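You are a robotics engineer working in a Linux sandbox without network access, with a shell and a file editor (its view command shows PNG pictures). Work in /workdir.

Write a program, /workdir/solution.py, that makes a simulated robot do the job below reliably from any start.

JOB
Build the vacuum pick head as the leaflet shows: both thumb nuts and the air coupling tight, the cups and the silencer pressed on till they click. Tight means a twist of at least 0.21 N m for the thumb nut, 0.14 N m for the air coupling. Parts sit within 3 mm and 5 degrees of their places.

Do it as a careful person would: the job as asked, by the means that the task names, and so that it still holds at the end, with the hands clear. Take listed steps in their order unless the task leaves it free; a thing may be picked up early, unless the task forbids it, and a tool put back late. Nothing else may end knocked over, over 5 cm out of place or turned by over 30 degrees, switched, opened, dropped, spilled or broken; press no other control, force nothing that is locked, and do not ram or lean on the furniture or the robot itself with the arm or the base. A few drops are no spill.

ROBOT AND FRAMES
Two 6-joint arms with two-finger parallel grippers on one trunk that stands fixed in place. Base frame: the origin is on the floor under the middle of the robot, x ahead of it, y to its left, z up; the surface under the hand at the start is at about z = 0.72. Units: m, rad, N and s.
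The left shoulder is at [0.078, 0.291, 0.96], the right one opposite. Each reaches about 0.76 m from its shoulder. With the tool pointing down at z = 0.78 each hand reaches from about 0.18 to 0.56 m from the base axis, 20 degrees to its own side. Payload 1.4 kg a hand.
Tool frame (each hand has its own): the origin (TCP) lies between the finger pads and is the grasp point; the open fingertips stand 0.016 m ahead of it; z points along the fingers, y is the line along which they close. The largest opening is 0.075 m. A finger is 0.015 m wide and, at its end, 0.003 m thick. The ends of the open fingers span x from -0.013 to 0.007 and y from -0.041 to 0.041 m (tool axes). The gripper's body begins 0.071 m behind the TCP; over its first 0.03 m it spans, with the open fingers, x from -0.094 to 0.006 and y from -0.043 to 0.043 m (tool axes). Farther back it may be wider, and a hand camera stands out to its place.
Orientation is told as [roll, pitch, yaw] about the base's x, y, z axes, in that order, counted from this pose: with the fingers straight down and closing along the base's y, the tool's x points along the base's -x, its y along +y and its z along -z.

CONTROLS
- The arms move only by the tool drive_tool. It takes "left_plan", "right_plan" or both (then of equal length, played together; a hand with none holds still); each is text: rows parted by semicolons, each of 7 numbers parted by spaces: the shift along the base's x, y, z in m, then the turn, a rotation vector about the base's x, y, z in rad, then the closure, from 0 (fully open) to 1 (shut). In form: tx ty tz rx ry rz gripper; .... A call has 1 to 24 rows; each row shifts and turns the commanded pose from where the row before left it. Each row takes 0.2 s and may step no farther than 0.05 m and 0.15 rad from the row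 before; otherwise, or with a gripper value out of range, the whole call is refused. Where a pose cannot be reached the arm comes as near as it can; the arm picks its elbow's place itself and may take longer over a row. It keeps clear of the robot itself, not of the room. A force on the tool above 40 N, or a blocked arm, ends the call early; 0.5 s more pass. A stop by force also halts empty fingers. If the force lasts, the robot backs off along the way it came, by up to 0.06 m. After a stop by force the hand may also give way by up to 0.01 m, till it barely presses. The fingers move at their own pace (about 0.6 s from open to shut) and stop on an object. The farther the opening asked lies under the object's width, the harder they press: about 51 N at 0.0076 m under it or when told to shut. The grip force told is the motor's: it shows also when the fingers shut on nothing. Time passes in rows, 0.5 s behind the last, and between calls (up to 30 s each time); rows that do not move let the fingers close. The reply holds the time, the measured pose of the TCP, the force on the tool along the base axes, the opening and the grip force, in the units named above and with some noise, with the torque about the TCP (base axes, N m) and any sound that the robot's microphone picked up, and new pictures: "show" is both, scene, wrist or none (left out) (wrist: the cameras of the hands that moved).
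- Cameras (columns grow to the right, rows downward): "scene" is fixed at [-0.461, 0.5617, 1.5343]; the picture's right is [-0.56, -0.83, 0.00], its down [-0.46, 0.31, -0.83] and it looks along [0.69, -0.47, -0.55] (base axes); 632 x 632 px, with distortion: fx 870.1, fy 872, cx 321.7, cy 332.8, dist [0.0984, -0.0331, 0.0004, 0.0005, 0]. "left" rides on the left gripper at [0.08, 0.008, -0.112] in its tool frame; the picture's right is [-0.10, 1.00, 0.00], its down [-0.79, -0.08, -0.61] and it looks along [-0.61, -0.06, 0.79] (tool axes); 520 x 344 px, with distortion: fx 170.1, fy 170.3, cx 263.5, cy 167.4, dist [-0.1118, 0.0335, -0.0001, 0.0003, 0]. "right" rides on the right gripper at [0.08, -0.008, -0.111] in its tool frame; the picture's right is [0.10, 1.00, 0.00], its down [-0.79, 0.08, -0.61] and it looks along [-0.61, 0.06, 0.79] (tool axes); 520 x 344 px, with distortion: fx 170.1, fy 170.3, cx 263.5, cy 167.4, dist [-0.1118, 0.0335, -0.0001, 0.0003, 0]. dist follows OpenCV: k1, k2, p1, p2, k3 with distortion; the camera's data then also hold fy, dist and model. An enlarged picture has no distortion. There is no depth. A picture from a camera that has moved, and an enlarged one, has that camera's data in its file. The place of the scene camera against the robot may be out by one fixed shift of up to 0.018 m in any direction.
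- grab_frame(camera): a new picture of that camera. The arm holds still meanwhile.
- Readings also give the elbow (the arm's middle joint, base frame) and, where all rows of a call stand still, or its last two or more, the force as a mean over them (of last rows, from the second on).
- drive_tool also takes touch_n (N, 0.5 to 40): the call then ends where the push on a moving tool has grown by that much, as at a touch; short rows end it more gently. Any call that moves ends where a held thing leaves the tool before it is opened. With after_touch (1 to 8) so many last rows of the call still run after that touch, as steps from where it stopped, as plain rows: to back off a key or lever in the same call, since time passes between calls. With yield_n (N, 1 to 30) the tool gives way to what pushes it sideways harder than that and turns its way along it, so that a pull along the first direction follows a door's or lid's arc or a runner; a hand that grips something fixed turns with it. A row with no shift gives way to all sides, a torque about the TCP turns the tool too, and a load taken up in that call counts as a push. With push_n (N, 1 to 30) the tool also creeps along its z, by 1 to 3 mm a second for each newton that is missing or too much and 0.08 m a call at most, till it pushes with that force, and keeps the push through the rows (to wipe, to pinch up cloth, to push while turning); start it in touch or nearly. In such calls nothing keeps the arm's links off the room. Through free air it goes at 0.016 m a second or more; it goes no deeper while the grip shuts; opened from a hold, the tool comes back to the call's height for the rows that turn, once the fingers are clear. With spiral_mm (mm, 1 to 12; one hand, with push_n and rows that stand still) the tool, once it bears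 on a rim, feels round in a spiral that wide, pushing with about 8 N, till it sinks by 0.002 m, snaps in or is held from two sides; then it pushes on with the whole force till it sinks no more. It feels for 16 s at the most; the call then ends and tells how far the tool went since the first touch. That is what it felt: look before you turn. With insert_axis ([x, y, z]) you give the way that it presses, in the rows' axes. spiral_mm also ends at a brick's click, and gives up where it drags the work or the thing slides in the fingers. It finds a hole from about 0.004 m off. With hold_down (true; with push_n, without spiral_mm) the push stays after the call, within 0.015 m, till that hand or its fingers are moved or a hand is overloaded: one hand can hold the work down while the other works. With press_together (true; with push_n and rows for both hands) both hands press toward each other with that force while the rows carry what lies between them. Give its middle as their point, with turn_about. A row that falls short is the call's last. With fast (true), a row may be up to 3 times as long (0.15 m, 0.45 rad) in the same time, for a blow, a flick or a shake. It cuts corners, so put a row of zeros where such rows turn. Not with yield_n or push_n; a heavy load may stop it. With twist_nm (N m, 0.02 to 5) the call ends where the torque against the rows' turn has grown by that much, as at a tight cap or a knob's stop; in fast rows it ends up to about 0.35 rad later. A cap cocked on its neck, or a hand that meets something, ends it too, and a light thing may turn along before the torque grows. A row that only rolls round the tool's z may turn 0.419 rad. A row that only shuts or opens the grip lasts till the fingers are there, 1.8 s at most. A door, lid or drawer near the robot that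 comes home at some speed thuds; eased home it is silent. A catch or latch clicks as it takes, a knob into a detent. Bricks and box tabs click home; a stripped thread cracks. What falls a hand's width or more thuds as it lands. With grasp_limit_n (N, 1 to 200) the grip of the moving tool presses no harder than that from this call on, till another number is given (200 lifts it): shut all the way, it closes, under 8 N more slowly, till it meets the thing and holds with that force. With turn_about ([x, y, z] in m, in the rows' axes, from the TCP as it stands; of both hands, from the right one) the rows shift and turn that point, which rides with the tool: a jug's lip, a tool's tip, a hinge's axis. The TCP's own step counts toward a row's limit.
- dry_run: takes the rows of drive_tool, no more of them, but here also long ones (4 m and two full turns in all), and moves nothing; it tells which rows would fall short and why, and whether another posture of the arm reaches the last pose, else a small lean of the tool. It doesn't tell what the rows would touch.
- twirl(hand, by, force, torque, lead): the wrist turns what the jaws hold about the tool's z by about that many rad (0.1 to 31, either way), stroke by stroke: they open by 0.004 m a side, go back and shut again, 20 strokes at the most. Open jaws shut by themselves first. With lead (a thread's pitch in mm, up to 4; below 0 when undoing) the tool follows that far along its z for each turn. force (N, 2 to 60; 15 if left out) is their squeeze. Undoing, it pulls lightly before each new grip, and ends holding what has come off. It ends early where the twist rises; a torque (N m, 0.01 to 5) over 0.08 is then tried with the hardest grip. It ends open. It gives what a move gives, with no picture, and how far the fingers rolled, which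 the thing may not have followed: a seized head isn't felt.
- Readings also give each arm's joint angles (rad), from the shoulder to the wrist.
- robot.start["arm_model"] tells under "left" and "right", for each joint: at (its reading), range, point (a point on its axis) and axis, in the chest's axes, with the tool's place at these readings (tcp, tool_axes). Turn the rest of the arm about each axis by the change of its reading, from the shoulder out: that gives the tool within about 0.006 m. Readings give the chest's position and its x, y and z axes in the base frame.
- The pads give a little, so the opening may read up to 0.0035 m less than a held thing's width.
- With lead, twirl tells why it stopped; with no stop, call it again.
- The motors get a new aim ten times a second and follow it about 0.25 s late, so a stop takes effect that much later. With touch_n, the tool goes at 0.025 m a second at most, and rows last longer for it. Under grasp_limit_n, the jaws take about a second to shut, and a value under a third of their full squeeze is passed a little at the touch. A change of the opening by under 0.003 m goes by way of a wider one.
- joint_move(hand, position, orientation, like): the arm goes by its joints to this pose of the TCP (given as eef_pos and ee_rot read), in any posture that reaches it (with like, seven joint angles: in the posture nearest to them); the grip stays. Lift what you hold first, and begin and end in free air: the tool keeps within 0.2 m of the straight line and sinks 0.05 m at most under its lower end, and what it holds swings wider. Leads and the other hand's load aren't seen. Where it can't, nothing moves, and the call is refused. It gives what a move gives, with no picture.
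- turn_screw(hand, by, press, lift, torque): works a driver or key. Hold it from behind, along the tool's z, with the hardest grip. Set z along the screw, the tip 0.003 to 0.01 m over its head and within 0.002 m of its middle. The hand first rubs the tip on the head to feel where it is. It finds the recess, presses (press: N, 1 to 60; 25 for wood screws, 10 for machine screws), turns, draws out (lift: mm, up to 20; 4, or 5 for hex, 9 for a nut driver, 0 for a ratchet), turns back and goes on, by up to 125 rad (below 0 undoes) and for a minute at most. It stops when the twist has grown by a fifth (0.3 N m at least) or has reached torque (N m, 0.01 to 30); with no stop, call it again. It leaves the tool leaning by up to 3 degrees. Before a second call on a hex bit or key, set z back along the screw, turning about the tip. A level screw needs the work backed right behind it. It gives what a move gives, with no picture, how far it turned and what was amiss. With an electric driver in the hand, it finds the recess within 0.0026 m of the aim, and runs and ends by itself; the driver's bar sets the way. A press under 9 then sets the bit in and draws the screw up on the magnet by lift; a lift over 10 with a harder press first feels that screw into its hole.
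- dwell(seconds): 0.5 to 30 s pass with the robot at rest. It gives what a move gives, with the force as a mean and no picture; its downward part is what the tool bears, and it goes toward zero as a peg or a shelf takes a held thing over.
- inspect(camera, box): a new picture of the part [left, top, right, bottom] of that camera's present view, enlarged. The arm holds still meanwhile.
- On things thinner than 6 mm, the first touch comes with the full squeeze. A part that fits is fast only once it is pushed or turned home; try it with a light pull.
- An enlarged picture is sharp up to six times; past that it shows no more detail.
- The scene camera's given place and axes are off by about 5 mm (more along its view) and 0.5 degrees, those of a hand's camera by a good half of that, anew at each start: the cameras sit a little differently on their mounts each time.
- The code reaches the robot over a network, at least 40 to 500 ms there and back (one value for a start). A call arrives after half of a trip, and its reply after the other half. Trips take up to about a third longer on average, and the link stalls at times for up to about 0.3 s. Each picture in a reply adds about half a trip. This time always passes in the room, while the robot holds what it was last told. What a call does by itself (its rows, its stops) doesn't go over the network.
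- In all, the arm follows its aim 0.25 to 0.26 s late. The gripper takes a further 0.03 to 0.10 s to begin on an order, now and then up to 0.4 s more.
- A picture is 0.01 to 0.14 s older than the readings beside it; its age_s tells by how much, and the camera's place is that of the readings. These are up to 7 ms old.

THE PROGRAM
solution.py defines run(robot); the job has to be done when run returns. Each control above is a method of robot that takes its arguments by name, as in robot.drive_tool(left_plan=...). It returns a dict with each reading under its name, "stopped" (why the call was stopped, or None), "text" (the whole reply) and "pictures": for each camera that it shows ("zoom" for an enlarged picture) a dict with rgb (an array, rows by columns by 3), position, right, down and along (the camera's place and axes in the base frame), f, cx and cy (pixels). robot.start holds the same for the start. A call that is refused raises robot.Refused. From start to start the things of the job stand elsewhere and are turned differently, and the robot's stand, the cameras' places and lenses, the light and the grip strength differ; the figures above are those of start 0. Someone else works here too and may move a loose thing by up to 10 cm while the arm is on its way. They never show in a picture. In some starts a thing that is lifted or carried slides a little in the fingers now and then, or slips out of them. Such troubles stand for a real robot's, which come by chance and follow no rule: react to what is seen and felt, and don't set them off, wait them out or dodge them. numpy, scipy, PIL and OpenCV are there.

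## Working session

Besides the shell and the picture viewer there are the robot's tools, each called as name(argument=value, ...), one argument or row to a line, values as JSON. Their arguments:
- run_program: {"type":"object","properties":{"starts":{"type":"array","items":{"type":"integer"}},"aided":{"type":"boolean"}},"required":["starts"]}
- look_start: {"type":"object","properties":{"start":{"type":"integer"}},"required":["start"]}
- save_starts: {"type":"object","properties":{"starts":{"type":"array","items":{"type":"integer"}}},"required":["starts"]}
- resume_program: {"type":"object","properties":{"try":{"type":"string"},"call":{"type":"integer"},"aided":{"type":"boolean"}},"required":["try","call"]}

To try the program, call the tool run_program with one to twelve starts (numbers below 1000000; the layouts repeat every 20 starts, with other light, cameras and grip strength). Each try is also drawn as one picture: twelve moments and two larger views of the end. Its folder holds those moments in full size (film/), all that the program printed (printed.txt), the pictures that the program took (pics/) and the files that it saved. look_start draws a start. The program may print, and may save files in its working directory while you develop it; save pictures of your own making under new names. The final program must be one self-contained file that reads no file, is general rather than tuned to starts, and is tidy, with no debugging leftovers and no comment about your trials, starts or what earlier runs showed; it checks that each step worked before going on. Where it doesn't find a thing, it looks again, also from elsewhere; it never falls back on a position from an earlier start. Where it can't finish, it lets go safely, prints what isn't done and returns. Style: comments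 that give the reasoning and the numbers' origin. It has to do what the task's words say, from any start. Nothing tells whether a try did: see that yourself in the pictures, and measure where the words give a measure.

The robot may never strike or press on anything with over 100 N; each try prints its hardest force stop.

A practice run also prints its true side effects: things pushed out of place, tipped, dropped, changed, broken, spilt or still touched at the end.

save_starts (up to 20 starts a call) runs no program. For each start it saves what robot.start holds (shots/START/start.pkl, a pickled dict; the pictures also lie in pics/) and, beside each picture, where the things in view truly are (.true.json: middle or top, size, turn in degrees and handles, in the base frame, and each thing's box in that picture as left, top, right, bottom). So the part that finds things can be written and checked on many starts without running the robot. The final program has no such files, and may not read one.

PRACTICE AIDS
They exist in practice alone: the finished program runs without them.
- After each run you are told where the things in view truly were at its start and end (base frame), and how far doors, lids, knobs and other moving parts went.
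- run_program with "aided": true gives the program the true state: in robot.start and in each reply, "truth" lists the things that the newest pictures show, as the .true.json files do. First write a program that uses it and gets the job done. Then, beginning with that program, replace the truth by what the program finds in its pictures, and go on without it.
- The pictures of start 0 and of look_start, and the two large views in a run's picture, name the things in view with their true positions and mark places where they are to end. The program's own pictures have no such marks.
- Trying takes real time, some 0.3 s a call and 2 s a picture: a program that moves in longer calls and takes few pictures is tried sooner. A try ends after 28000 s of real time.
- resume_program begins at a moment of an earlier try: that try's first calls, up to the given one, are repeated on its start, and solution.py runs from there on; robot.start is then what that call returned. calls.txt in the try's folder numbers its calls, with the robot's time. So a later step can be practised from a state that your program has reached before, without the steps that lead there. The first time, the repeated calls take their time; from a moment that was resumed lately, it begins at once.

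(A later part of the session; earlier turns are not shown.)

```bash
cd /workdir; cat src/p40* src/p42*
```

```text
# ---------------------------------------------------------------- looking

class Thing:
    """A part with its frame: in the room if loose, on the manifold if fitted, on the tool if held."""

    def __init__(self, shape, frame):
        self.shape, self.frame = shape, frame
        # Until it is seen from near, a loose part is known to some millimetres, and rests on its floor.
        if shape is KEEPER:
            self.doubt = spread((4, 4, 1.5), (1, 1, 2))
        elif self.lies:
            self.doubt = spread_about(frame, flat_pose(*self.waist, heading(frame[:3, 2])), (5, 5, 3), (0.1, 8, 8))
        else:
            self.doubt = spread((5, 5, 1), (0.5, 0.5, 0.1))
        self.examined = False

    @property
    def stands(self):
        return self.frame[2, 2] > 0.9

    @property
    def lies(self):
        """Whether it stands neither on its foot nor on its head."""
        return abs(self.frame[2, 2]) <= 0.9

    @property
    def waist(self):
        return carry(self.frame, UP * self.shape.waist)

    @property
    def hull(self):
        return carry(self.frame, self.shape.hull)

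    def yaws(self):
        """The two yaws of the tool at which the fingers close across it; none if any yaw will do."""
        yaw = heading(-self.frame[:3, 0 if self.shape is KEEPER else 2])
        return [yaw, yaw + math.pi] if self.shape is KEEPER or self.lies else []

    def upended(self):
        """Its frame if its ends changed places."""
        return self.frame @ pose(UP * self.shape.length, DOWN)

    def suited(self, yaw):
        """Of the yaws that suit it, the nearest to this one."""
        return min(self.yaws() or [yaw], key=lambda other: abs(wrap(other - yaw)))


class Hand(Arm):
    """An arm with its camera."""

    def __init__(self, robot, side, belief):
        super().__init__(robot, side, belief)
        self.wide_view = robot.start["pictures"][side]
        self.eye = inv(self.linkage.forward(self.joints)[0]) @ camera_pose(self.wide_view)
        self.tint = table_tint(self.wide_view)
        self.held = None

    def box_round(self, points, smallest):
        """The part of the wide view that holds these points of the tool's frame."""
        whole = np.array(self.wide_view["rgb"].shape[1::-1])
        pixels = np.clip(wide_pixels(self.wide_view, carry(inv(self.eye), points)), 0, whole)
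        size = whole * np.clip((np.ptp(pixels, axis=0) / whole).max(), smallest, 1)
        corner = np.clip((pixels.min(axis=0) + pixels.max(axis=0) - size) / 2, 0, whole - size)
        return [int(v) for v in (*corner, *(corner + size))]

    def drive(self, path, opening=None, still=0, **options):
        try:
            return super().drive(path, opening, still, **options)
        finally:
            self.check_hold()

    def check_hold(self):
        if self.held and self.opening < self.held.shape.grip_radius:
            name, self.held = self.held.shape.name, None
            raise Missing(f"the {name} has slipped out of the {self.side} hand")

    def hold(self, shape, frame):
        """Notes a part's frame on the tool, turned about its own axis so that its y is the closing line."""
        spin = heading(frame[1, :2]) - math.pi / 2
        if shape is KEEPER:
            spin = math.pi * round(spin / math.pi)
        self.held = Thing(shape, frame @ flat_pose(0, 0, 0, spin))

    @property
    def load(self):
        """The held part's frame in the room."""
        return self.pose @ self.held.frame

    def holding(self, frame):
        """The tool's pose that brings the held part to this frame."""
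        return frame @ inv(self.held.frame)

    def clear_of_table(self, frame):
        """A frame for the held part, raised as far as the fingertips would reach into the table."""
        return shifted(frame, UP * max(0, TABLE - carry(self.holding(frame), TIPS)[:, 2].min()))

    def sink(self, frame, force=0):
        """Slowly takes the held part toward a frame that it may not get to, and adds that force downward."""
        joints = self.nearby(self.holding(frame)) + self.lead + self.effort(force, self.load[:3, 3])
        self.drive(self.between(self.command, joints, 2.5 * MM))

    def press(self, force):
        """Presses the held part down with that force, and takes all sideways strain off it."""
        self.drive(self.between(self.command, self.joints + self.effort(force, self.load[:3, 3]), 8 * MM), still=1)

    def picture(self, box):
        """That part of the view, enlarged, with the hand itself masked."""
        self.settle()
        self.check_hold()
        shot = Shot(self.call("inspect", camera=self.side, box=box)["pictures"]["zoom"], self.tint, self.camera)
        for side in (-1, 1):
            for corners in (np.vstack([FINGER[:7], FINGER_ROOT[[0, 2]]]), np.vstack([FINGER[6:], FINGER_ROOT])):
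                shot.hide(carry(self.pose, finger_points(corners, self.opening, side) * MM))
        body = [(x, y, z) for x in (-94, 8) for y in (-50, 50) for z in (-130, -64)]
        shot.hide(carry(self.pose, np.array(body) * MM))
        return shot

    def look(self, points, margin=0.0, zoom=6):
        """A picture of these points of the room, enlarged as far as they and the zoom allow."""
        points = np.reshape(points, (-1, 1, 3)) + margin * np.vstack([np.eye(3), -np.eye(3)])
        return self.picture(self.box_round(carry(inv(self.pose), points.reshape(-1, 3)), 1 / zoom))

    def face(self, point, swing, tilt, distance):
        """Brings the camera that far from a point, which then shows clear of the fingers. False if out of reach.

        swing turns the view away from the arm's own direction, tilt counts from the vertical.
        """
        yaw = self.bearing(point) + swing * DEG * self.sign
        for slant in np.arange(tilt, 62, 4) * DEG:
            axes = tool_axes(yaw, slant - 15 * DEG)
            target = pose(point + distance * leaning(yaw, slant)[:, 2] - axes @ self.eye[:3, 3], axes)
            if self.slack_at(target) > 0.03:
                self.travel(target, opening=None if self.held else FULL_OPENING)
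                return True
        return False

    @property
    def camera(self):
        return self.pose @ self.eye

    def calibrate_eye(self):
        """Finds the camera's true place on the hand from the outline of the dark fingers.

        Of pictures from several stations the brightest is kept at each pixel, so that nothing
        dark behind the fingers remains.
        """
        box = self.box_round(np.array([(0, -34, 25), (0, 34, 25), (6, -34, -30), (6, 34, -30)]) * MM, 0.3)
        pictures = []
        for x, y, z, yaw, lean in ((0.27, 0.3, 0.97, -12, 0), (0.33, 0.22, 0.98, -29, 6), (0.39, 0.12, 0.99, -12, 20)):
            station = pose((x, y * self.sign, z), tool_axes(yaw * DEG * self.sign, lean * DEG))
            self.move(station, opening=34 * MM, still=2)
            pictures.append(self.call("inspect", camera=self.side, box=box)["pictures"]["zoom"])
        brightest = np.max([picture["rgb"] for picture in pictures], axis=0)
        shot = Shot({**pictures[0], "rgb": brightest}, self.tint, self.camera)
        edges = finger_edges(self.opening)
        model = lambda frame: unmasked(shot, frame, edges, shot.mask)
        fit = Fit(shot, inv(self.eye), spread(3, 0.3), model, (24, 16, 10, 6, 4, 3, 2, 2))
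        SHOW("eye", shot, [fit], step_between(inv(self.eye), fit.frame) * U6, bad=fit.share < 0.6)  #DBG
        if fit.share < 0.5:
            raise Trouble(f"the {self.side} camera does not show its fingers")
        self.eye = inv(fit.frame)

    def sensitivity(self, thing):
        """How the pose of a thing in the camera's frame depends on the arm's unknowns."""
        errors = self.belief.mean[self.part]
        seen = inv(self.camera) @ thing
        effect = np.zeros((6, len(self.belief.mean)))
        for i, change in enumerate(np.eye(15) * 1e-5):
            camera = self.true_pose(self.joints, errors + change, self.play) @ self.eye
            effect[:, self.part.start + i] = step_between(seen, inv(camera) @ thing) / 1e-5
        return effect

    def track_manifold(self, shot, model, reaches, start=None):
        """Fits the manifold in a picture; the result is for take_in."""
        manifold = self.belief.manifold
        effect = self.sensitivity(manifold)
        effect[:2, 30:32] = manifold[:2, :2].T
        effect[5, 32] = 1
        expected = effect @ self.belief.cov @ effect.T + spread(0.2, 0.1)
        guess = inv(self.camera) @ manifold
        fit = Fit(shot, guess, expected, model, reaches, start)
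        fit.evidence = effect, expected, step_between(guess, fit.frame), fit.information
        return fit
# ---------------------------------------------------------------- finding things in views from many sides

CELL = 2 * MM
PLAN = np.stack(np.meshgrid(np.arange(0.16, 0.8, CELL), np.arange(-0.5, 0.5, CELL), [0.0], indexing="ij"), axis=-1)[:, :, 0]
TRAY_TOP = TABLE + 12 * MM
TRAY_SIZE = np.array([100, 50]) * MM  # half sizes


def ramp(value, zero, one):
    return np.clip((value - zero) / (one - zero), 0, 1)


def colours_of(shot):
    """How much each pixel has of each colour. The limits lie midway between the table's and the parts'."""
    hue = shot.channels / np.maximum(shot.channels[LIGHT], 0.15)
    beige = ramp(np.maximum(np.abs(hue[METAL]), np.abs(hue[BRASS])), 0.1, 0.05)
    light = shot.channels[LIGHT]
    if beige.mean() > 0.1:  # the camera sets its exposure anew for each picture
        light = light / np.median(light[beige > 0])
    brass, red, blue = ramp(hue[BRASS], 0.2, 0.45), ramp(hue[RED], 0.4, 0.8), ramp(hue[METAL], 0.5, 0.95)
    metal = ramp(hue[METAL], 0.04, 0.11) * (1 - blue) * ramp(light, 0.5, 0.7)
    dark = ramp(light, 0.6, 0.45) * (1 - brass) * (1 - red) * (1 - blue)
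    return np.float32([dark, metal, brass, red, blue, beige * ramp(light, 0.45, 0.6)])


class Survey:
    """Pictures of the bench from many sides. A thing is where its colours agree in all of them."""

    def __init__(self, shots):
        self.shots = shots
        self.colours = [colours_of(shot) for shot in shots]

    def sample(self, index, colour, points):
        """That colour at points of the room in one picture, and whether they are in view there."""
        shot = self.shots[index]
        pixels = shot.pixels(carry(inv(shot.camera), points)).astype(np.float32)
        seen = cv2.remap(1 - shot.mask, pixels, None, cv2.INTER_NEAREST)
        return cv2.remap(self.colours[index][colour], pixels, None, cv2.INTER_LINEAR) * seen, seen

    def from_above(self, colour, height):
        """For each cell of the plan, the share of the views in which it has that colour at that height."""
        points = PLAN + np.multiply.outer(height, UP)
        values, seen = np.sum([self.sample(i, colour, points) for i in range(len(self.shots))], axis=0)
        return values / np.maximum(seen, 2)

    def plates(self, colour, height, half_size, count):
        """The frames of so many level rectangles of that colour, with their scores (up to 1)."""
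        image = self.from_above(colour, height).astype(np.float32)
        half = int(norm(half_size) / CELL) + 6
        x, y = np.mgrid[-half:half + 1, -half:half + 1] * CELL
        scores, yaws = [], np.arange(0, 180, 2) * DEG
        for yaw in yaws:
            along, across = x * math.cos(yaw) + y * math.sin(yaw), y * math.cos(yaw) - x * math.sin(yaw)
            outside = np.maximum(np.abs(along) - half_size[0], np.abs(across) - half_size[1])
            inner, outer = (outside < 0) & (outside > -12 * MM), (outside > 0) & (outside < 10 * MM)
            scores.append(cv2.filter2D(image, -1, np.float32(inner / inner.sum() - outer / outer.sum())))
        best, scores = np.argmax(scores, axis=0), np.max(scores, axis=0)
        found = []
        for _ in range(count):
            cell = np.unravel_index(scores.argmax(), scores.shape)
            found.append((scores[cell], flat_pose(*PLAN[cell][:2], height, yaws[best[cell]])))
            scores[norm(PLAN - PLAN[cell], axis=2) < 1.5 * half_size[0]] = 0
        return found

    def hide(self, points):
        """Marks the hull of these points as explained in all pictures."""
        for shot in self.shots:
            shot.hide(points, 2)

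    def agreement(self, shape, feet, axis):
        """For each guess at a part's foot: its colours within its outline, less those round it."""
        main = shape.paint[0][2]
        heights = [z for z, _, colour in shape.paint if colour == main]
        inside = [(z, r, angle, colour) for z, r, colour in shape.paint for angle in (-0.8, 0, 0.8)]
        around = [(z, np.interp(z * MM, shape.heights, shape.radii) / MM + 4, angle, main)
                  for z in set(heights) for angle in (-1.57, 1.57)]
        around += [(z, r, angle, main) for angle in (-0.4, 0, 0.4) for z, r in (
            (shape.length / MM + 3, -shape.radii[-2:].max() / MM - 3), (min(heights) - 7, shape.radius / MM + 3))]
        z, r, angle, colours = np.array(inside + around).T
        weights = np.r_[np.full(len(inside), 1 / len(inside)), np.full(len(around), -1 / len(around))]
        spots = np.c_[z, r * np.cos(angle), r * np.sin(angle)] * MM
        total, views = np.zeros(len(feet)), np.zeros(len(feet))
        for i, shot in enumerate(self.shots):
            pixels = shot.pixels(carry(inv(shot.camera), feet + axis * shape.waist))
            shown = np.flatnonzero(((pixels > 0) & (pixels < shot.mask.shape[::-1])).all(axis=1))
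            if not len(shown):
                continue
            side = unit(np.cross(axis, shot.camera[:3, 3] - feet[shown]))
            points = feet[shown, None] + spots[:, :1] * axis + spots[:, 1:] @ np.stack([np.cross(side, axis), side], axis=1)
            score, seen = 0, 0
            for colour in set(colours):
                these = colours == colour
                values, in_view = self.sample(i, int(colour), points[:, these])
                score += values @ weights[these]
                seen += in_view @ np.maximum(weights[these], 0)
            total[shown] += np.where(seen > 0.6, score / np.maximum(seen, 0.6), 0)
            views[shown] += seen > 0.6
        return total / np.maximum(views + 0.3, min(2.5, len(self.shots)))

    def centred(self, shape, frame):
        """The frame, shifted by up to 12 mm to where a part agrees best."""
        shifts = np.mgrid[-8:9, -8:9, 0:1].reshape(3, -1).T * 1.5 * MM
        scores = self.agreement(shape, frame[:3, 3] + shifts, frame[:3, 2]) - 4 * norm(shifts, axis=1)
        return shifted(frame, shifts[scores.argmax()])

    def guesses(self, shape, floor, table):
        """The best feet and axes for a part, standing or lying, wherever its main colour shows."""
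        middle, main = shape.paint[0][0] * MM, shape.paint[0][2]
        found = []
        for height, axes in ((middle, [UP]), (shape.radius, [toward(yaw * DEG) for yaw in range(0, 360, 15)])):
            image = self.from_above(main, floor + height)
            blob = cv2.blur(image, (5, 5)) - cv2.blur(image, (21, 21))
            cells = (blob > 0.12) & (cv2.dilate(image, np.ones((5, 5))) > 0.55) & table
            if not cells.any():
                continue
            spots = (PLAN[cells] + UP * (floor[cells, None] + height))[:30000]
            scores = np.array([self.agreement(shape, spots - axis * middle, axis) for axis in axes])
            best, scores = scores.argmax(axis=0), scores.max(axis=0)
            while scores.max() > 0.3:
                i = scores.argmax()
                found.append((shape, spots[i] - axes[best[i]] * middle, axes[best[i]]))
                scores[norm(spots - spots[i], axis=1) < 12 * MM] = 0
        return found

    def parts(self, wanted, floor, table):
        """The frames of the wanted parts (shape: count). Each find explains its pixels before the next."""
        wanted = dict(wanted)
        guesses = [guess for shape in wanted if wanted[shape] for guess in self.guesses(shape, floor, table)]
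        found = []
        while guesses:
            scores = [self.agreement(shape, foot[None], axis)[0] for shape, foot, axis in guesses]
            if max(scores) < 0.35:
                break
            shape, foot, axis = guesses.pop(int(np.argmax(scores)))
            found.append(Thing(shape, axis_pose(foot, axis)))
            found[-1].score = max(scores)  #DBG
            self.hide(carry(found[-1].frame, shape.hull))
            wanted[shape] -= 1
            guesses = [guess for guess in guesses if wanted[guess[0]]]
        return found
```

```bash
cd /workdir; cat src/p45*
```

```text
# ---------------------------------------------------------------- what stands where

PAD = np.array([-1, 0, 7]) * MM  # the spot between the fingers, near their tips, that takes a part's axis
TIPS = np.array([(-5.3, 0, 15.3), (6, 0, 15.5)]) * MM
# Margins of the opening over a part's width: where there is room, while swinging round it, and among others.
LOOSE_MARGIN, SWING_MARGIN, CLOSE_MARGIN = 14 * MM, 10 * MM, 8 * MM
MANIFOLD_BOXES = np.array([(0, 142, 20), (-46, 54, 26)]) * MM  # the bar and the block: middle's y, half sizes


def block(frame, length, width, rounding, top):
    """An obstacle that rises from the table: a rectangle with rounded rim, by its half sizes."""
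    return frame[0, 3], frame[1, 3], heading(frame[:3, 0]), length, width, rounding, top


# The robot's own platform, measured in the scene camera's pictures, with the margin that the arms keep.
PLATFORM = block(pose(), 0.16, 0.43, 0.015, 0.88)


def blocks_of(shape, frame):
    if shape is KEEPER:
        return [block(frame, *KEEPER.half_size, 0, frame[2, 3] + KEEPER.length)]
    if frame[2, 2] > 0.9:
        return [block(frame, 0, 0, radius, frame[2, 3] + height) for height, radius in zip(shape.heights, shape.radii)
                if radius > shape.radii[shape.heights > height].max(initial=0)]
    middle, length = carry(frame, UP * shape.length / 2), (shape.length - shape.radius) / 2 * norm(frame[:2, 2])
    return [block(flat_pose(*middle, heading(frame[:3, 2])), length, 0, shape.radius, carry(frame, shape.hull)[:, 2].max())]


def beside(points, blocks):
    """For each obstacle and point, how far the point lies outside it as seen from above; and the tops."""
    x, y, yaw, length, width, rounding, top = np.array(blocks).T[..., None]
    dx, dy = points[:, 0] - x, points[:, 1] - y
    along = np.abs(dx * np.cos(yaw) + dy * np.sin(yaw)) - length
    across = np.abs(dy * np.cos(yaw) - dx * np.sin(yaw)) - width
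    outside = np.hypot(np.maximum(along, 0), np.maximum(across, 0)) + np.minimum(np.maximum(along, across), 0)
    return outside - rounding, top


def on_plan(image, points):
    """The values of a map of the plan under these points."""
    cells = ((points - PLAN[0, 0])[..., :2] / CELL).round().astype(int)
    return image[tuple(np.moveaxis(np.clip(cells, 0, np.array(image.shape) - 1), -1, 0))]


def resting(shape, spot, axes):
    """The frame with these axes at which a part has its middle over a spot and touches the spot's height."""
    hull = shape.hull @ axes.T
    return pose(spot - (*hull.mean(axis=0)[:2], hull[:, 2].min()), axes)


def upward(tool):
    """The steepest way up on which the fingers keep their distance from what lies between them."""
    return unit(UP - tool[:3, 1] * tool[2, 1])


class Grip(NamedTuple):
    """A way to take a part. The margin is that of the opening.

    The waist counts only for a part that does not stand, and the roll is about a lying part's axis.
    """

    lean: float
    margin: float = LOOSE_MARGIN
    waist: float = 0.0
    roll: float = 0.0

    def opening(self, shape):
        return 2 * shape.grip_radius + self.margin

    def pose(self, thing, yaw, floor=TABLE):
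        """The tool's pose, with the fingertips as low as the part or its floor allow."""
        axes = turn(toward(yaw) * self.roll) @ tool_axes(yaw, self.lean)
        dip = -((TIPS - PAD) @ axes[2]).min() + abs(axes[2, 1]) * (self.opening(thing.shape) / 2 + 3 * MM)
        if thing.shape is KEEPER:
            # The farther the arm has to lean, the nearer to its own end it takes the plate.
            spot = thing.frame[:3, 3] + UP * (1 * MM + dip) - toward(yaw) * 2 * MM * self.lean / DEG
        elif thing.stands:
            # The middle of a short span is kept midway between the edges of the leaning pads.
            low, high = thing.shape.grip_span
            spot = carry(thing.frame, UP * (low + dip))
            spot -= toward(yaw) * math.tan(self.lean) * max(0, dip - (high - low) / 2)
        else:
            # The pads must reach 2 mm past its axis.
            spot, most = carry(thing.frame, UP * self.waist), -((TIPS - PAD) @ tool_axes(0, self.lean)[2]).min() - 2 * MM
            spot += upward(pose(axes=axes)) * np.clip((floor + 1.5 * MM + dip - spot[2]) / math.cos(self.roll), 0, most)
        return pose(spot - axes @ PAD, axes)


class Bench:
    """The things of the job, as far as they have been seen."""

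    def __init__(self, belief):
        self.belief = belief
        self.loose = []
        self.fitted = [Thing(STUD, pose((x * MM, 0, 0))) for x in STUDS]
        self.trays, self.keeper_rest = [], []  # their obstacles
        self.keeper_home = None  # the keeper as it first lay there
        self.walls = np.full(PLAN.shape[:2], TABLE)  # the height of all that does not belong to the job
        self.inland = np.zeros(PLAN.shape[:2])  # the distance from the rim of the usable table

    def placed(self, thing):
        """A fitted part as it stands in the room."""
        return Thing(thing.shape, self.belief.manifold @ thing.frame)

    def surroundings(self, without=None):
        """The obstacles apart from the manifold and what is fitted to it."""
        return [PLATFORM] + self.trays + self.keeper_rest + [
            one for thing in self.loose if thing is not without for one in blocks_of(thing.shape, thing.frame)]

    def blocks(self, without=None):
        manifold = self.belief.manifold
        body = [block(manifold @ pose((0, y, 0)), *size, 0, manifold[2, 3]) for y, *size in MANIFOLD_BOXES]
        return self.surroundings(without) + body + [
            one for thing in self.fitted if thing is not without for one in blocks_of(thing.shape, manifold @ thing.frame)]

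    def floor(self, points):
        """The height of the flat thing under each point."""
        outside, top = beside(points.reshape(-1, 3), [one for one in self.blocks() if not one[5]])
        return np.where(outside < 0, top, TABLE).max(axis=0).reshape(points.shape[:-1])

    def clearance(self, points, blocks):
        """The least distance of the points from the obstacles and the table."""
        outside, top = beside(points, blocks)
        return min(np.maximum(outside, points[:, 2] - top).min(), (points[:, 2] - on_plan(self.walls, points)).min())

    def take_stock(self, survey, wanted):
        """Finds the trays, the usable table and the wanted loose parts in a survey."""
        self.loose, self.trays = [], []
        for _, tray in survey.plates(DARK, TRAY_TOP, TRAY_SIZE, 2):
            # The left tray has sockets, the right one short pegs, at a pitch of 50 mm.
            radius, height = (10 * MM, 12 * MM) if tray[1, 3] > 0 else (3 * MM, 5 * MM)
            self.trays += [block(tray, *TRAY_SIZE, 0, TRAY_TOP)] + [
                block(tray @ pose((x * MM, y * MM, 0)), 0, 0, radius, TRAY_TOP + height)
                for x in (-75, -25, 25, 75) for y in (-25, 25)]
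        if wanted[KEEPER]:
            finds = [survey.plates(RED, TABLE + top * MM, KEEPER.half_size, 1)[0] for top in (8, 24)]
            score, top = max(finds, key=lambda find: find[0])
            SAY("keeper", [round(float(f[0]), 2) for f in finds])  #DBG
            if score > 0.5:
                self.loose.append(Thing(KEEPER, shifted(top, -UP * KEEPER.length)))
                if not self.keeper_rest:  # a spine with two crossbars
                    self.keeper_home = Thing(KEEPER, self.loose[-1].frame)
                    self.keeper_rest = [block(top, 95 * MM, 8 * MM, 0, TABLE + 16 * MM)] + [
                        block(top @ pose((x * MM, 0, 0)), 8 * MM, 26 * MM, 0, TABLE + 24 * MM) for x in (-95, 95)]

        floor = self.floor(PLAN)
        table = np.uint8((survey.from_above(BARE, TABLE) > 0.5) | (floor > TABLE))
        table = cv2.morphologyEx(table, cv2.MORPH_CLOSE, np.ones((25, 25)))  # over the small parts
        self.inland = cv2.distanceTransform(table, cv2.DIST_L2, 3) * CELL
        # What stands behind the table's front edge is taken to rise as steeply as the leaflet.
        foreign = np.uint8((table == 0) & (np.cumsum(table, axis=0) > 0))
        self.walls = TABLE + math.tan(65 * DEG) * cv2.distanceTransform(foreign, cv2.DIST_L2, 3) * CELL

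        manifold = self.belief.manifold
        for thing in self.fitted:
            survey.hide(carry(manifold @ thing.frame, thing.shape.hull))
        turned = {shape: count for shape, count in wanted.items() if shape is not KEEPER}
        self.loose += survey.parts(turned, floor, table > 0)
        if wanted[COUPLING] > sum(thing.shape is COUPLING for thing in self.loose):
            self.loose += [Thing(COUPLING, thing.upended()) for thing in survey.parts({UPENDED_COUPLING: 1}, floor, table > 0)]

    def stance(self, hand, pose_at, opening, without=None, yaws=(), least=0.03):
        """The best yaw for the tool, as (cost, yaw); the cost is infinite if there is none.

        pose_at(yaw) gives the tool's pose. Cheap is what leaves room round the hand, keeps the joints
        off their stops, also 45 mm higher up, and turns the wrist little.
        """
        blocks, points = self.blocks(without), hand_points(opening)
        bearing = hand.bearing(pose_at(0)[:3, 3])
        best = math.inf, None
        for yaw in sorted(yaws or bearing + np.arange(-100, 101, 10) * DEG, key=lambda yaw: abs(wrap(yaw - bearing))):
            cost = 0.3 * abs(wrap(yaw - bearing))
            if cost > best[0]:
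                break
            target = pose_at(yaw)
            room = self.clearance(carry(target, points), blocks)
            cost += 2 * max(0, 1 - room / (5 * MM)) ** 2
            if room < -1 * MM or cost > best[0]:
                continue
            slack = hand.slack_at(shifted(target, 45 * MM * UP))
            if slack > least:
                slack = min(slack, hand.slack_at(target))
                cost += 4 * max(0, 0.15 - slack)
                if slack > least and cost < best[0]:
                    best = cost, yaw
        return best

    def gripping(self, hand, thing, grip, yaws=(), without=None):
        """The stance in which a hand takes that grip on a thing."""
        floor = self.floor(thing.waist)
        return self.stance(hand, lambda yaw: grip.pose(thing, yaw, floor), grip.opening(thing.shape),
                           without or thing, yaws or thing.yaws())

    def free_spots(self, room):
        """Places on the bare table, well within its rim, with that much room round them."""
        spots = PLAN[::10, ::10].reshape(-1, 3) + UP * TABLE
        return spots[(on_plan(self.inland, spots) > room + 0.02) & (beside(spots, self.blocks())[0].min(axis=0) > room)]

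    def assembly_edges(self, shot, frame, without=None):
        """The edges of the manifold and the fitted parts that show if it lies at this frame."""
        eye, mask = inv(frame)[:3, 3], shot.mask
        covers = []
        for thing in self.fitted:
            covers.append(np.zeros_like(mask))
            points = carry(thing.frame, thing.shape.hull)
            points[:, 2] = np.maximum(points[:, 2], 0)
            shot.cover(covers[-1], carry(frame, points))
        standing = sum(cover for cover, thing in zip(covers, self.fitted) if thing.shape is not KEEPER)
        rows = [unmasked(shot, frame, MANIFOLD_EDGES, mask + sum(covers))]
        for cover, thing in zip(covers, self.fitted):
            if thing is without or thing.shape is STUD:
                continue
            edges = moved_edges(thing.frame, thing.shape.edges(carry(inv(thing.frame), eye)))
            if thing.shape is KEEPER:
                rows.append(unmasked(shot, frame, edges, mask + standing)[::2])
            else:
                rows.append(unmasked(shot, frame, above(edges, self.deck(thing)), mask + standing - cover))
        return np.vstack(rows)

    def deck(self, thing):
        """The height on the manifold below which a fitted part is hidden."""
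        covered = thing.frame[1, 3] > -20 * MM and any(other.shape is KEEPER for other in self.fitted)
        return 13 * MM if covered and thing.shape is not KEEPER else 1 * MM
```

```bash
cd /workdir; cat src/p50*
```

```text
# ---------------------------------------------------------------- what a hand does with one part

FULL_GRIP = 200  # as a limit on the grip force, this lifts the limit
# The search reaches (pixels) of a fit from a guess that is good to some millimetres, or to one.
WIDE, NARROW = (20, 14, 10, 7, 5, 3, 2, 2), (6, 4, 3, 2, 2)


class Place:
    """Where a part belongs on the manifold, in mm: its foot is first guided at entry and ends at seat."""

    def __init__(self, shape, x, y, entry, seat):
        self.shape, self.frame = shape, pose(np.array([x, y, seat]) * MM)
        self.depth = (entry - seat) * MM
        self.thing = None  # the part, once it is there
        self.done = False

    def __str__(self):
        return f"the {self.shape.name} at {self.frame[0, 3] / MM:+.0f} mm along the manifold"


def fit_part(shot, shape, guess, cov, reaches, start=None):
    """Fits a part in a picture. The guess, the start and the result's place are frames of the room."""
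    model = lambda frame: unmasked(shot, frame, shape.edges(inv(frame)[:3, 3]), shot.mask)
    seen = lambda frame: inv(shot.camera) @ frame
    fit = Fit(shot, seen(guess), cov, model, reaches, seen(guess if start is None else start))
    fit.place = shot.camera @ fit.frame
    return fit


def refit(shot, thing, start=None):
    """The same for a loose part. From one posture to the next the arm's own place is in doubt too."""
    return fit_part(shot, thing.shape, thing.frame, thing.doubt + spread(0.7, 0.3), WIDE, start)


def best_fit(fits):
    return max(fits, key=lambda fit: fit.share)


def sought(shot, thing):
    """The better of the fits that begin at a loose part's place, and where its colours agree best."""
    starts = [thing.frame] if thing.shape is KEEPER else [thing.frame, Survey([shot]).centred(thing.shape, thing.frame)]
    return best_fit([refit(shot, thing, start) for start in starts])


def tumbled(shots, thing, floor):
    """Whether a part stands or lies, which end is which and how it slopes: (the share of its edges found, the part).

    It is fitted from many guesses in each picture, and the best of those are tried in all pictures.
    """
    shape, painted = thing.shape, UP * thing.shape.paint[0][0] * MM
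    spot = np.r_[carry(thing.frame, painted)[:2], floor]
    stances = [(0, 0), (0, 180)] + [(yaw, tilt) for yaw in range(0, 360, 20) for tilt in (75, 90, 105)]
    frames = [resting(shape, spot, leaning(yaw * DEG, tilt * DEG)) for yaw, tilt in stances]
    guesses = [Thing(shape, shifted(frame, (spot - carry(frame, painted)) * (1, 1, 0))) for frame in frames]
    candidates = []
    for shot in shots:
        fits = [sought(shot, guess) for guess in guesses]
        candidates += [Thing(shape, fit.place) for fit in sorted(fits, key=lambda fit: -fit.share)[:4]]
    results = [(0, thing)]
    for candidate in candidates:
        shares = []
        for shot in shots * 2:
            fit = refit(shot, candidate)
            shares.append(fit.share)
            if fit.hits:
                candidate.frame, candidate.doubt = fit.place, fit.cov
        sunk = max(0, TABLE - 3 * MM - candidate.hull[:, 2].min())
        results.append((np.mean(shares[len(shots):]) - 30 * sunk, candidate))
    return max(results, key=lambda result: result[0])


class Crank:
    """Swings a hand about the axis of a part on its thread. at(yaw) gives the tool's pose.

    The camera's weight bends the soft wrist differently at each yaw, by up to 3 mm at the fingers.
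    So the commands' lead is learnt with open jaws, in the middle of the stroke and at both ends.
    """

    def __init__(self, hand, at, yaws):
        self.hand, self.at = hand, at
        self.stations = np.linspace(*yaws, 3)
        self.leads = np.tile(hand.lead, (3, 1))
        self.yaw = self.stations[1]
        for end in (2, 0):
            self.swing(self.stations[end], 0.12)
            self.leads[end] = hand.command - hand.joints

    def swing(self, last, step, **options):
        """Turns to that yaw in rows of that step (rad). Returns whether the twist has stopped it."""
        hand = self.hand
        lead = np.polyfit(self.stations, self.leads, 2)
        joints, path = hand.joints, [hand.command] if "opening" in options else []
        for yaw in np.linspace(self.yaw, last, int(abs(last - self.yaw) / step) + 2)[1:]:
            joints = hand.reach(self.at(yaw), joints)
            path.append(joints + np.polyval(lead, yaw))
        stopped = hand.drive(path, **options)
        self.yaw = last + gap(self.at(last), hand.pose)[5] * stopped
        return stopped

    def wind_back(self, opening):
        """Opens, and goes to the beginning of the stroke."""
        hand, target = self.hand, self.at(self.stations[0])
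        self.swing(self.stations[0], 0.12, opening=opening)
        hand.lead = self.leads[0] + 0.3 * (hand.command - hand.joints - self.leads[0])
        for _ in range(3):
            if norm(gap(hand.pose, target)[:3]) > 1.5 * MM:
                hand.correct(target)
        self.leads[0] = hand.lead

    def tighten(self, twist):
        """Turns on in small steps until the mean of three twists is that high, or the stroke ends. Returns the mean.

        On a free thread the twist reads up to 0.08 N m, and it scatters by 0.04, hence the means and margins.
        The manifold only begins to turn along at 0.55 N m.
        """
        twists = [0, 0, self.hand.twist]
        while self.yaw > self.stations[2] and np.mean(twists[-3:]) < twist:
            self.swing(self.yaw - (0.03 if twists[-1] > 0.13 else 0.06), 0.12, still=1)
            twists.append(self.hand.twist)
            SAY("tighten", self.hand.twist, (self.hand.command - self.hand.joints) * 1e3, TRUE(None, self.hand.pose))  #DBG
        return np.mean(twists[-3:]) if np.mean(twists[-3:]) >= twist else max(np.mean(twists[-8:]), min(twists[-1], 0.2))


class Fitter:
    """Works with one hand at a time, while the other one is parked."""

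    def __init__(self, robot):
        self.belief = Belief()
        self.bench = Bench(self.belief)
        self.hands = [Hand(robot, side, self.belief) for side in ("right", "left")]
        self.hand = self.hands[0]

    def use(self, hand):
        if hand is not self.hand:
            self.hand.park()
            self.hand = hand

    def nearer_hand(self, point):
        return min(self.hands, key=lambda hand: hand.distance(point))

    # ---- seeing

    def manifold_shot(self, margin, place=None):
        """A picture of the manifold, or of a place and the 13 cm of the bar next to it."""
        points = np.c_[MANIFOLD_OUTLINE, np.zeros(len(MANIFOLD_OUTLINE))] * MM
        if place and place.shape is not KEEPER:
            middle = np.clip(place.frame[0, 3] / MM, -75, 75)
            points = np.vstack([np.array([(middle + x, y, 0) for x in (-65, 65) for y in (-20, 20)]) * MM,
                                carry(place.frame, place.shape.hull + UP * place.depth)])
        shot = self.hand.look(carry(self.belief.manifold, points), margin, 4)
        if self.hand.held:
            shot.hide(carry(self.hand.load, self.hand.held.shape.hull), 5)
        return shot

    def search_manifold(self, shot, span, yaws, cell):
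        """The manifold's frame in the camera's, within that span and those yaws of where it is believed."""
        plane = inv(shot.camera) @ self.belief.manifold
        edges = self.bench.assembly_edges(shot, plane)
        if len(edges) < 50:
            return plane
        return search_plane(shot, plane, flattened(edges, inv(plane)[:3, 3]), span, yaws * DEG, cell)[1]

    def fit_manifold(self, shot, span=0.0, least=0.65, without=None):
        """Takes the manifold's place in a picture into the belief, if that least share of its edges is found."""
        start = inv(shot.camera) @ self.belief.manifold
        if span:
            start = self.search_manifold(shot, span, np.arange(-9, 10, 1.5), 1.5 * MM)
        edges = self.bench.assembly_edges(shot, start, without)
        fit = self.hand.track_manifold(shot, lambda frame: edges, (8, 5, 3, 2, 2), start)
        SHOW("man", shot, [fit], span, fit.evidence[2] * U6, bad=fit.share < 0.78)  #DBG
        if fit.share < least or fit.hits < 60:
            return False
        self.belief.update(*fit.evidence)
        shot.camera = self.hand.camera
        return True

    def follow_manifold(self, shot, without=None):
        """The same for a manifold that may have been pushed a little."""
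        if not self.fit_manifold(shot, without=without):
            self.belief.jostle_manifold(8, 3)
            if not self.fit_manifold(shot, 15 * MM, without=without):
                raise Missing("the manifold is not where it was")

    def see_load(self, cov=spread((0.5, 0.5, 0.3), 0.7)):
        """Finds how the part sits in the fingers, also after it has slid or swung between the pads."""
        hand, shape = self.hand, self.hand.held.shape
        shot = hand.look(carry(hand.load, shape.hull), 12 * MM)
        fit = fit_part(shot, shape, hand.load, cov, (10,) + NARROW)
        if fit.share < 0.75:
            slid = spread_about(hand.held.frame, pose(PAD), (4, 0.3, 4), (0.5, 10, 0.5))
            other = best_fit([
                fit_part(shot, shape, hand.load, slid, WIDE, hand.pose @ swing @ hand.held.frame @ pose(UP * slide * MM))
                for swing in (pose(PAD, turn((0, angle * DEG, 0))) @ pose(-PAD) for angle in (0, -12, 12))
                for slide in (0, -5, -10)])
            if other.share > fit.share + 0.12:  # the freer fit always finds a little more
                fit = other
        SHOW("load", shot, [fit], shape.name, step_between(hand.load, fit.place) * U6, bad=fit.share < 0.75)  #DBG
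        if fit.share < 0.5:
            raise Trouble(f"the {shape.name} is not seen properly in the {hand.side} hand")
        hand.hold(shape, inv(hand.pose) @ fit.place)

    def part_shot(self, thing, margin):
        """A picture of a loose part, with the parts that stand before it masked."""
        shot = self.hand.look(thing.hull, margin, 5)
        eye = shot.camera[:3, 3]
        for other in self.bench.loose:
            if norm(other.waist - eye) < norm(thing.waist - eye) - 10 * MM:
                shot.hide(other.hull)
        return shot

    def locate(self, thing):
        """Finds a loose part within 12 mm of its place. False if it had to be examined, which may change the plan."""
        shot = self.part_shot(thing, 14 * MM)
        fit = sought(shot, thing)
        SHOW("part", shot, [fit], thing.shape.name, gap(thing.frame, fit.place) * U6, bad=fit.share < 0.7 or not thing.stands)  #DBG
        if thing.shape is not KEEPER and not thing.examined:
            SAY("   upended", sought(shot, Thing(thing.shape, thing.upended())).share)  #DBG
            if fit.share < max(0.65, sought(shot, Thing(thing.shape, thing.upended())).share):
                self.examine(thing)
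                return False
        if fit.share < 0.5:
            raise Missing(f"a {thing.shape.name} is not where it was")
        thing.frame, thing.doubt = fit.place, fit.cov
        return True

    def examine(self, thing):
        """Looks at a loose part from two sides. What does not prove to be that part is forgotten."""
        self.bench.loose.remove(thing)
        self.use(self.nearer_hand(thing.waist))
        shots = [self.part_shot(thing, 28 * MM) for swing in (-45, 45) if self.hand.face(thing.waist, swing, 30, 0.2)]
        share, found = tumbled(shots, thing, self.bench.floor(thing.waist))
        for shot in shots: SHOW("lying", shot, [refit(shot, found)], thing.shape.name, share, found.waist, found.frame[:3, 2], bad=True)  #DBG
        if share > 0.55:
            found.examined = True
            self.bench.loose.append(found)

    def height_over_seat(self, place):
        """How far a part stands over its seat, as the hand's camera now sees it."""
        self.belief.jostle_manifold(0.5, 0.2)
        shot = self.manifold_shot(5 * MM, place)
        self.follow_manifold(shot, place.thing)
        seat, eye = self.belief.manifold @ place.frame, shot.camera[:3, 3]
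        for other in map(self.bench.placed, self.bench.fitted):
            if place.shape is KEEPER and other.shape is not KEEPER or (
                    other.shape is not KEEPER and norm((other.waist - eye)[:2]) < norm((seat[:3, 3] - eye)[:2]) - 10 * MM):
                shot.hide(other.hull[other.hull[:, 2] > self.belief.manifold[2, 3]])
        deck = self.bench.deck(place) - place.frame[2, 3]
        model = lambda frame: unmasked(shot, frame, above(place.shape.edges(inv(frame)[:3, 3]), deck), shot.mask)
        guess = inv(shot.camera) @ seat
        fit = best_fit([Fit(shot, guess, spread((0.3, 0.3, 10), (1, 1, 0.3)), model, (10,) + NARROW, guess @ pose(UP * height))
                        for height in np.arange(0, place.depth + 2 * MM, 3 * MM)])
        SHOW("seat", shot, [fit], place.shape.name, step_between(guess, fit.frame) * U6, bad=fit.share < 0.7)  #DBG
        if fit.share < 0.5:
            raise Missing(f"{place} is not seen there")
        return step_between(guess, fit.frame)[2]

    # ---- taking and letting go

    def hover(self, thing, target, grip):
        """Goes to where the open fingertips are 14 mm over a part. Returns the way back from the gripping pose."""
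        rise = thing.hull[:, 2].max() - carry(target, TIPS)[:, 2].min() + 14 * MM
        rise = rise / math.cos(grip.roll) + math.tan(abs(grip.roll)) * grip.opening(thing.shape) / 2
        self.hand.travel(shifted(target, upward(target) * rise), opening=grip.opening(thing.shape))
        return rise

    def come_down(self, target, rise):
        self.hand.line_up(shifted(target, upward(target) * (rise - 8 * MM)), 2.5 * MM)
        self.hand.correct(shifted(target, upward(target) * 6 * MM), stride=12 * MM)
        self.hand.line_up(target, 1.5 * MM, stride=4 * MM)

    def pick(self, thing, grip, yaw):
        """Takes a part, unless it proves to lie otherwise than was thought."""
        hand, shape = self.hand, thing.shape
        floor = self.bench.floor(thing.waist)
        rise = self.hover(thing, grip.pose(thing, yaw, floor), grip)
        if not self.locate(thing):
            return
        target = grip.pose(thing, thing.suited(yaw), floor)
        self.come_down(target, rise)
        SAY("grip", gap(hand.pose, target)[:3] * 1e3)  #DBG
        hand.grip(0, grasp_limit_n=FULL_GRIP)
        self.bench.loose.remove(thing)
        frame = inv(hand.pose) @ thing.frame
        frame[:3, 3] -= carry(frame, UP * grip.waist) * (0, 1, 0)  # the jaws have centred it
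        hand.hold(shape, frame)
        hand.correct(shifted(hand.pose, UP * 25 * MM), stride=8 * MM)
        hand.move(hand.eased(shifted(hand.pose, UP * 45 * MM)))
        self.see_load(spread((0.7, 0.7, 0.5), 1.5))

    def let_go(self, top, opening):
        """Opens without sideways strain and rises till the fingertips are 15 mm over that height."""
        hand = self.hand
        hand.relax(1)  # a slack arm may float up by 2 mm, and take the part along
        hand.held = None
        hand.grip(opening)
        rise = top + 15 * MM - carry(hand.pose, TIPS)[:, 2].min()
        if rise > 0:
            hand.move(hand.eased(shifted(hand.pose, UP * rise)), stride=12 * MM)

    def set_down(self, frame):
        """Puts the held part on the table at this frame."""
        hand, shape = self.hand, self.hand.held.shape
        at = lambda height: hand.holding(shifted(frame, UP * height * MM))
        hand.travel(at(20))
        self.see_load()
        for height in (10, 4, -2):
            hand.correct(at(height), stride=4 * MM)
        hand.press(2)
        thing = Thing(shape, hand.load)
        SAY("set down", gap(frame, hand.load) * U6)  #DBG
        self.let_go(thing.hull[:, 2].max(), 2 * shape.radius + LOOSE_MARGIN)
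        # It comes to rest on its foot, its side or its head, whichever is nearest.
        tilt = round(tilt_of(thing.frame) / (90 * DEG)) * 90 * DEG
        spot = np.r_[thing.hull.mean(axis=0)[:2], carry(frame, shape.hull)[:, 2].min()]
        self.bench.loose.append(Thing(shape, resting(shape, spot, leaning(heading(thing.frame[:3, 1]) - 90 * DEG, tilt))))

    # ---- fitting

    def occupy(self, place, height):
        """Notes that a part is in its place, that high over its seat."""
        place.thing = Thing(place.shape, place.frame @ pose(UP * height))
        self.bench.fitted.append(place.thing)

    def insert(self, place, yaw):
        """Brings the held part to its place, and lets go of it when it is in as far as it goes without turning."""
        hand, shape = self.hand, place.shape

        def entry(height=0):
            seat = Thing(shape, self.belief.manifold @ place.frame)
            return flat_pose(*(seat.frame[:3, 3] + UP * (place.depth + height * MM)), seat.suited(yaw))

        lift = 8 if shape is KEEPER else 0  # the stems' barbs stand that much over the shoulders that guide it
        hand.travel(hand.holding(entry(18 + lift)))
        for _ in range(3):
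            self.see_load()
            self.follow_manifold(self.manifold_shot(5 * MM, place))
            far = norm(gap(hand.load, entry())[:2]) > 8 * MM
            hand.line_up(hand.holding(entry((18 if far else 10) + lift)), 2 * MM)
            if not far:
                break
        hand.heard = ""
        hand.correct(hand.holding(entry(5 + lift)), stride=4 * MM)
        if shape in TIGHT:
            self.feel_in(self.feel_rim(entry()), 1.9 * MM)
        else:
            self.feel_in(entry(), (5 if shape is KEEPER else 3.2) * MM)
            self.push_home(place, shifted(entry(), -UP * place.depth))
        self.occupy(place, place.depth - 3 * MM if shape in TIGHT else 0)
        self.let_go(self.bench.placed(place.thing).hull[:, 2].max() + lift * 3 * MM, 2 * shape.grip_radius + CLOSE_MARGIN)

    def feel_rim(self, entry):
        """The entry at the height at which the held part stands on the rim, 5 mm beside its hole.

        A thread lets a part in by only 3.4 mm, and the pictures tell the rim's height to no better than 1.3 mm.
        """
        hand, beside_hole = self.hand, entry @ pose((0, 5 * MM, 0))
        hand.correct(hand.holding(shifted(beside_hole, UP * 3 * MM)))
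        hand.sink(shifted(beside_hole, -UP * 3.5 * MM))
        hand.press(3)
        SAY("rim", gap(entry, hand.load) * U6)  #DBG
        return shifted(entry, UP * gap(entry, hand.load)[2])

    def feel_in(self, entry, depth):
        """Lowers the held part until it is that deep under the entry.

        The holes forgive about 1 mm, and are seen to about as much. Where the part stays on the rim,
        the hole is not; it is then lifted and tried where the hole now most likely is.
        """
        spots = np.moveaxis(np.mgrid[-20:21, -20:21, 0:1][..., 0], 0, 2) * 0.25 * MM
        chance = np.exp(-0.5 * (norm(spots, axis=2) / (1.4 * MM)) ** 2)
        for _ in range(12):
            aim = shifted(entry, spots.reshape(-1, 3)[cv2.GaussianBlur(chance, (0, 0), 3).argmax()])
            self.hand.line_up(self.hand.holding(shifted(aim, UP * 2.5 * MM)), 1.2 * MM, stride=4 * MM)
            trace = [gap(entry, aim) * U6, gap(entry, self.hand.load) * U6]  #DBG
            for rest in self.nudges(aim, depth):
                trace.append(gap(entry, rest) * U6)  #DBG
                way = gap(entry, rest)[:3]
                if -way[2] > depth:
                    SAY("in", _, " ".join("(%.1f %.1f %.1f|%.1f)" % tuple(w[[0, 1, 2, 5]]) for w in trace))  #DBG
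                    return
                chance *= 1 - 0.5 * np.exp(-(norm((spots - way)[..., :2], axis=2) / MM) ** 4)
            SAY("not in", " ".join("(%.1f %.1f %.1f|%.1f)" % tuple(w[[0, 1, 2, 5]]) for w in trace))  #DBG
        raise Trouble(f"the {self.hand.held.shape.name} does not go in")

    def nudges(self, aim, depth):
        """Sets the held part down with about 4 N, and yields its frame after that and after each nudge.

        Friction holds it off the aim, so the command is moved farther and farther until it slides there.
        """
        hand, offset, spin = self.hand, np.zeros(3), 0
        for count in range(4):
            hand.sink(pose(aim[:3, 3] + offset - UP * (depth + 1.5 * MM), turn(UP * spin) @ aim[:3, :3]), min(count, 2))
            if count and 1.2 * MM < gap(hand.load, aim)[2] < depth:
                hand.press(2 + 2 * count)  # it may be in already, and only rub on the wall
            yield hand.load
            miss = gap(hand.load, aim)
            way = miss[:3] * (1, 1, 0)
            offset += unit(way) * np.clip(1.3 * norm(way), 1.2 * MM, 3 * MM)  # more would drag the manifold along
            spin += miss[5]

    def push_home(self, place, seat):
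        """Pushes ever harder until the part is down, and has clicked if it is one that clicks."""
        hand = self.hand
        hand.correct(hand.holding(shifted(seat, -UP * 3 * MM)), stride=5 * MM)
        for force in (4, 8, 14, 22):
            hand.press(force)
            SAY("pressed", force, gap(seat, hand.load) * U6, hand.heard)  #DBG
            if "snap" in hand.heard if place.shape in CLICKING else gap(seat, hand.load)[2] < 2 * MM:
                return
        if gap(seat, hand.load)[2] > 2 * MM:
            raise Trouble(f"{place} does not go home")

    def screw(self, place, grip, yaws):
        """Runs a part down its thread in strokes from the first of the yaws to the last, and tightens it."""
        hand, shape, thing = self.hand, place.shape, place.thing
        stroke = PITCH * (yaws[0] - yaws[1]) / (2 * math.pi)
        at = lambda yaw: grip.pose(self.bench.placed(thing), yaw)
        rise = self.hover(self.bench.placed(thing), at(np.mean(yaws)), grip)
        height = self.height_over_seat(place)
        thing.frame = place.frame @ pose(UP * height)
        self.come_down(at(np.mean(yaws)), rise)
        crank, snug = Crank(hand, at, yaws), False
        while height > -2.5 * MM:  # the fingers lose up to a tenth of a stroke
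            crank.wind_back(grip.opening(shape))
            SAY("stroke", height * 1e3, gap(at(yaws[0]), hand.pose) * U6, TRUE(shape, hand.pose))  #DBG
            hand.grip(0, grasp_limit_n=FULL_GRIP)
            if hand.opening < 1.6 * shape.grip_radius:
                raise Missing(f"{place} is not between the fingers")
            # The stop on the twist comes late, so the strokes that may meet the seat are slow.
            snug = snug or crank.swing(yaws[1], 0.12 if height > stroke + 0.5 * MM else 0.06, twist_nm=0.1)
            SAY("   end", snug, hand.twist, (crank.yaw - yaws[1]) / DEG, gap(at(crank.yaw), hand.pose) * U6, TRUE(shape, hand.pose))  #DBG
            if snug or hand.twist > 0.15:
                twist = crank.tighten(TIGHT[shape] + 0.14)
                if twist > TIGHT[shape] + 0.09:  # a weak grip may slip before the full margin
                    thing.frame = place.frame
                    return self.let_go(self.bench.placed(thing).hull[:, 2].max(), grip.opening(shape))
                snug = twist > 0.12
            height -= stroke
            thing.frame = place.frame @ pose(UP * max(height, 0))
        raise Trouble(f"{place} does not get tight")

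    def pull(self, stud, grip, yaw, way):
        """Drags the manifold by one of its studs."""
        hand = self.hand
        rise = self.hover(self.bench.placed(stud), grip.pose(self.bench.placed(stud), yaw), grip)
        self.follow_manifold(self.manifold_shot(5 * MM))
        target = grip.pose(self.bench.placed(stud), yaw)
        self.come_down(target, rise)
        hand.grip(0, grasp_limit_n=FULL_GRIP)
        # The soft arm trails by about 12 mm under the manifold's friction.
        hand.drive(np.array(hand.route([shifted(target, way + unit(way) * 12 * MM)], 6 * MM)) + hand.lead, still=1)
        # The bar turns about a point near its other stud.
        along, across, _ = gap(target, hand.pose)[:3] @ self.belief.manifold[:3, :3]
        self.belief.place_manifold(self.belief.manifold @ flat_pose(along, 0.45 * across, 0, 0.55 * across / stud.frame[0, 3]), 8, 3)
        SAY("pulled", way * 1e3, gap(target, hand.pose) * U6)  #DBG
        self.let_go(self.bench.placed(stud).hull[:, 2].max(), grip.opening(STUD))
        self.follow_manifold(self.manifold_shot(15 * MM))
```

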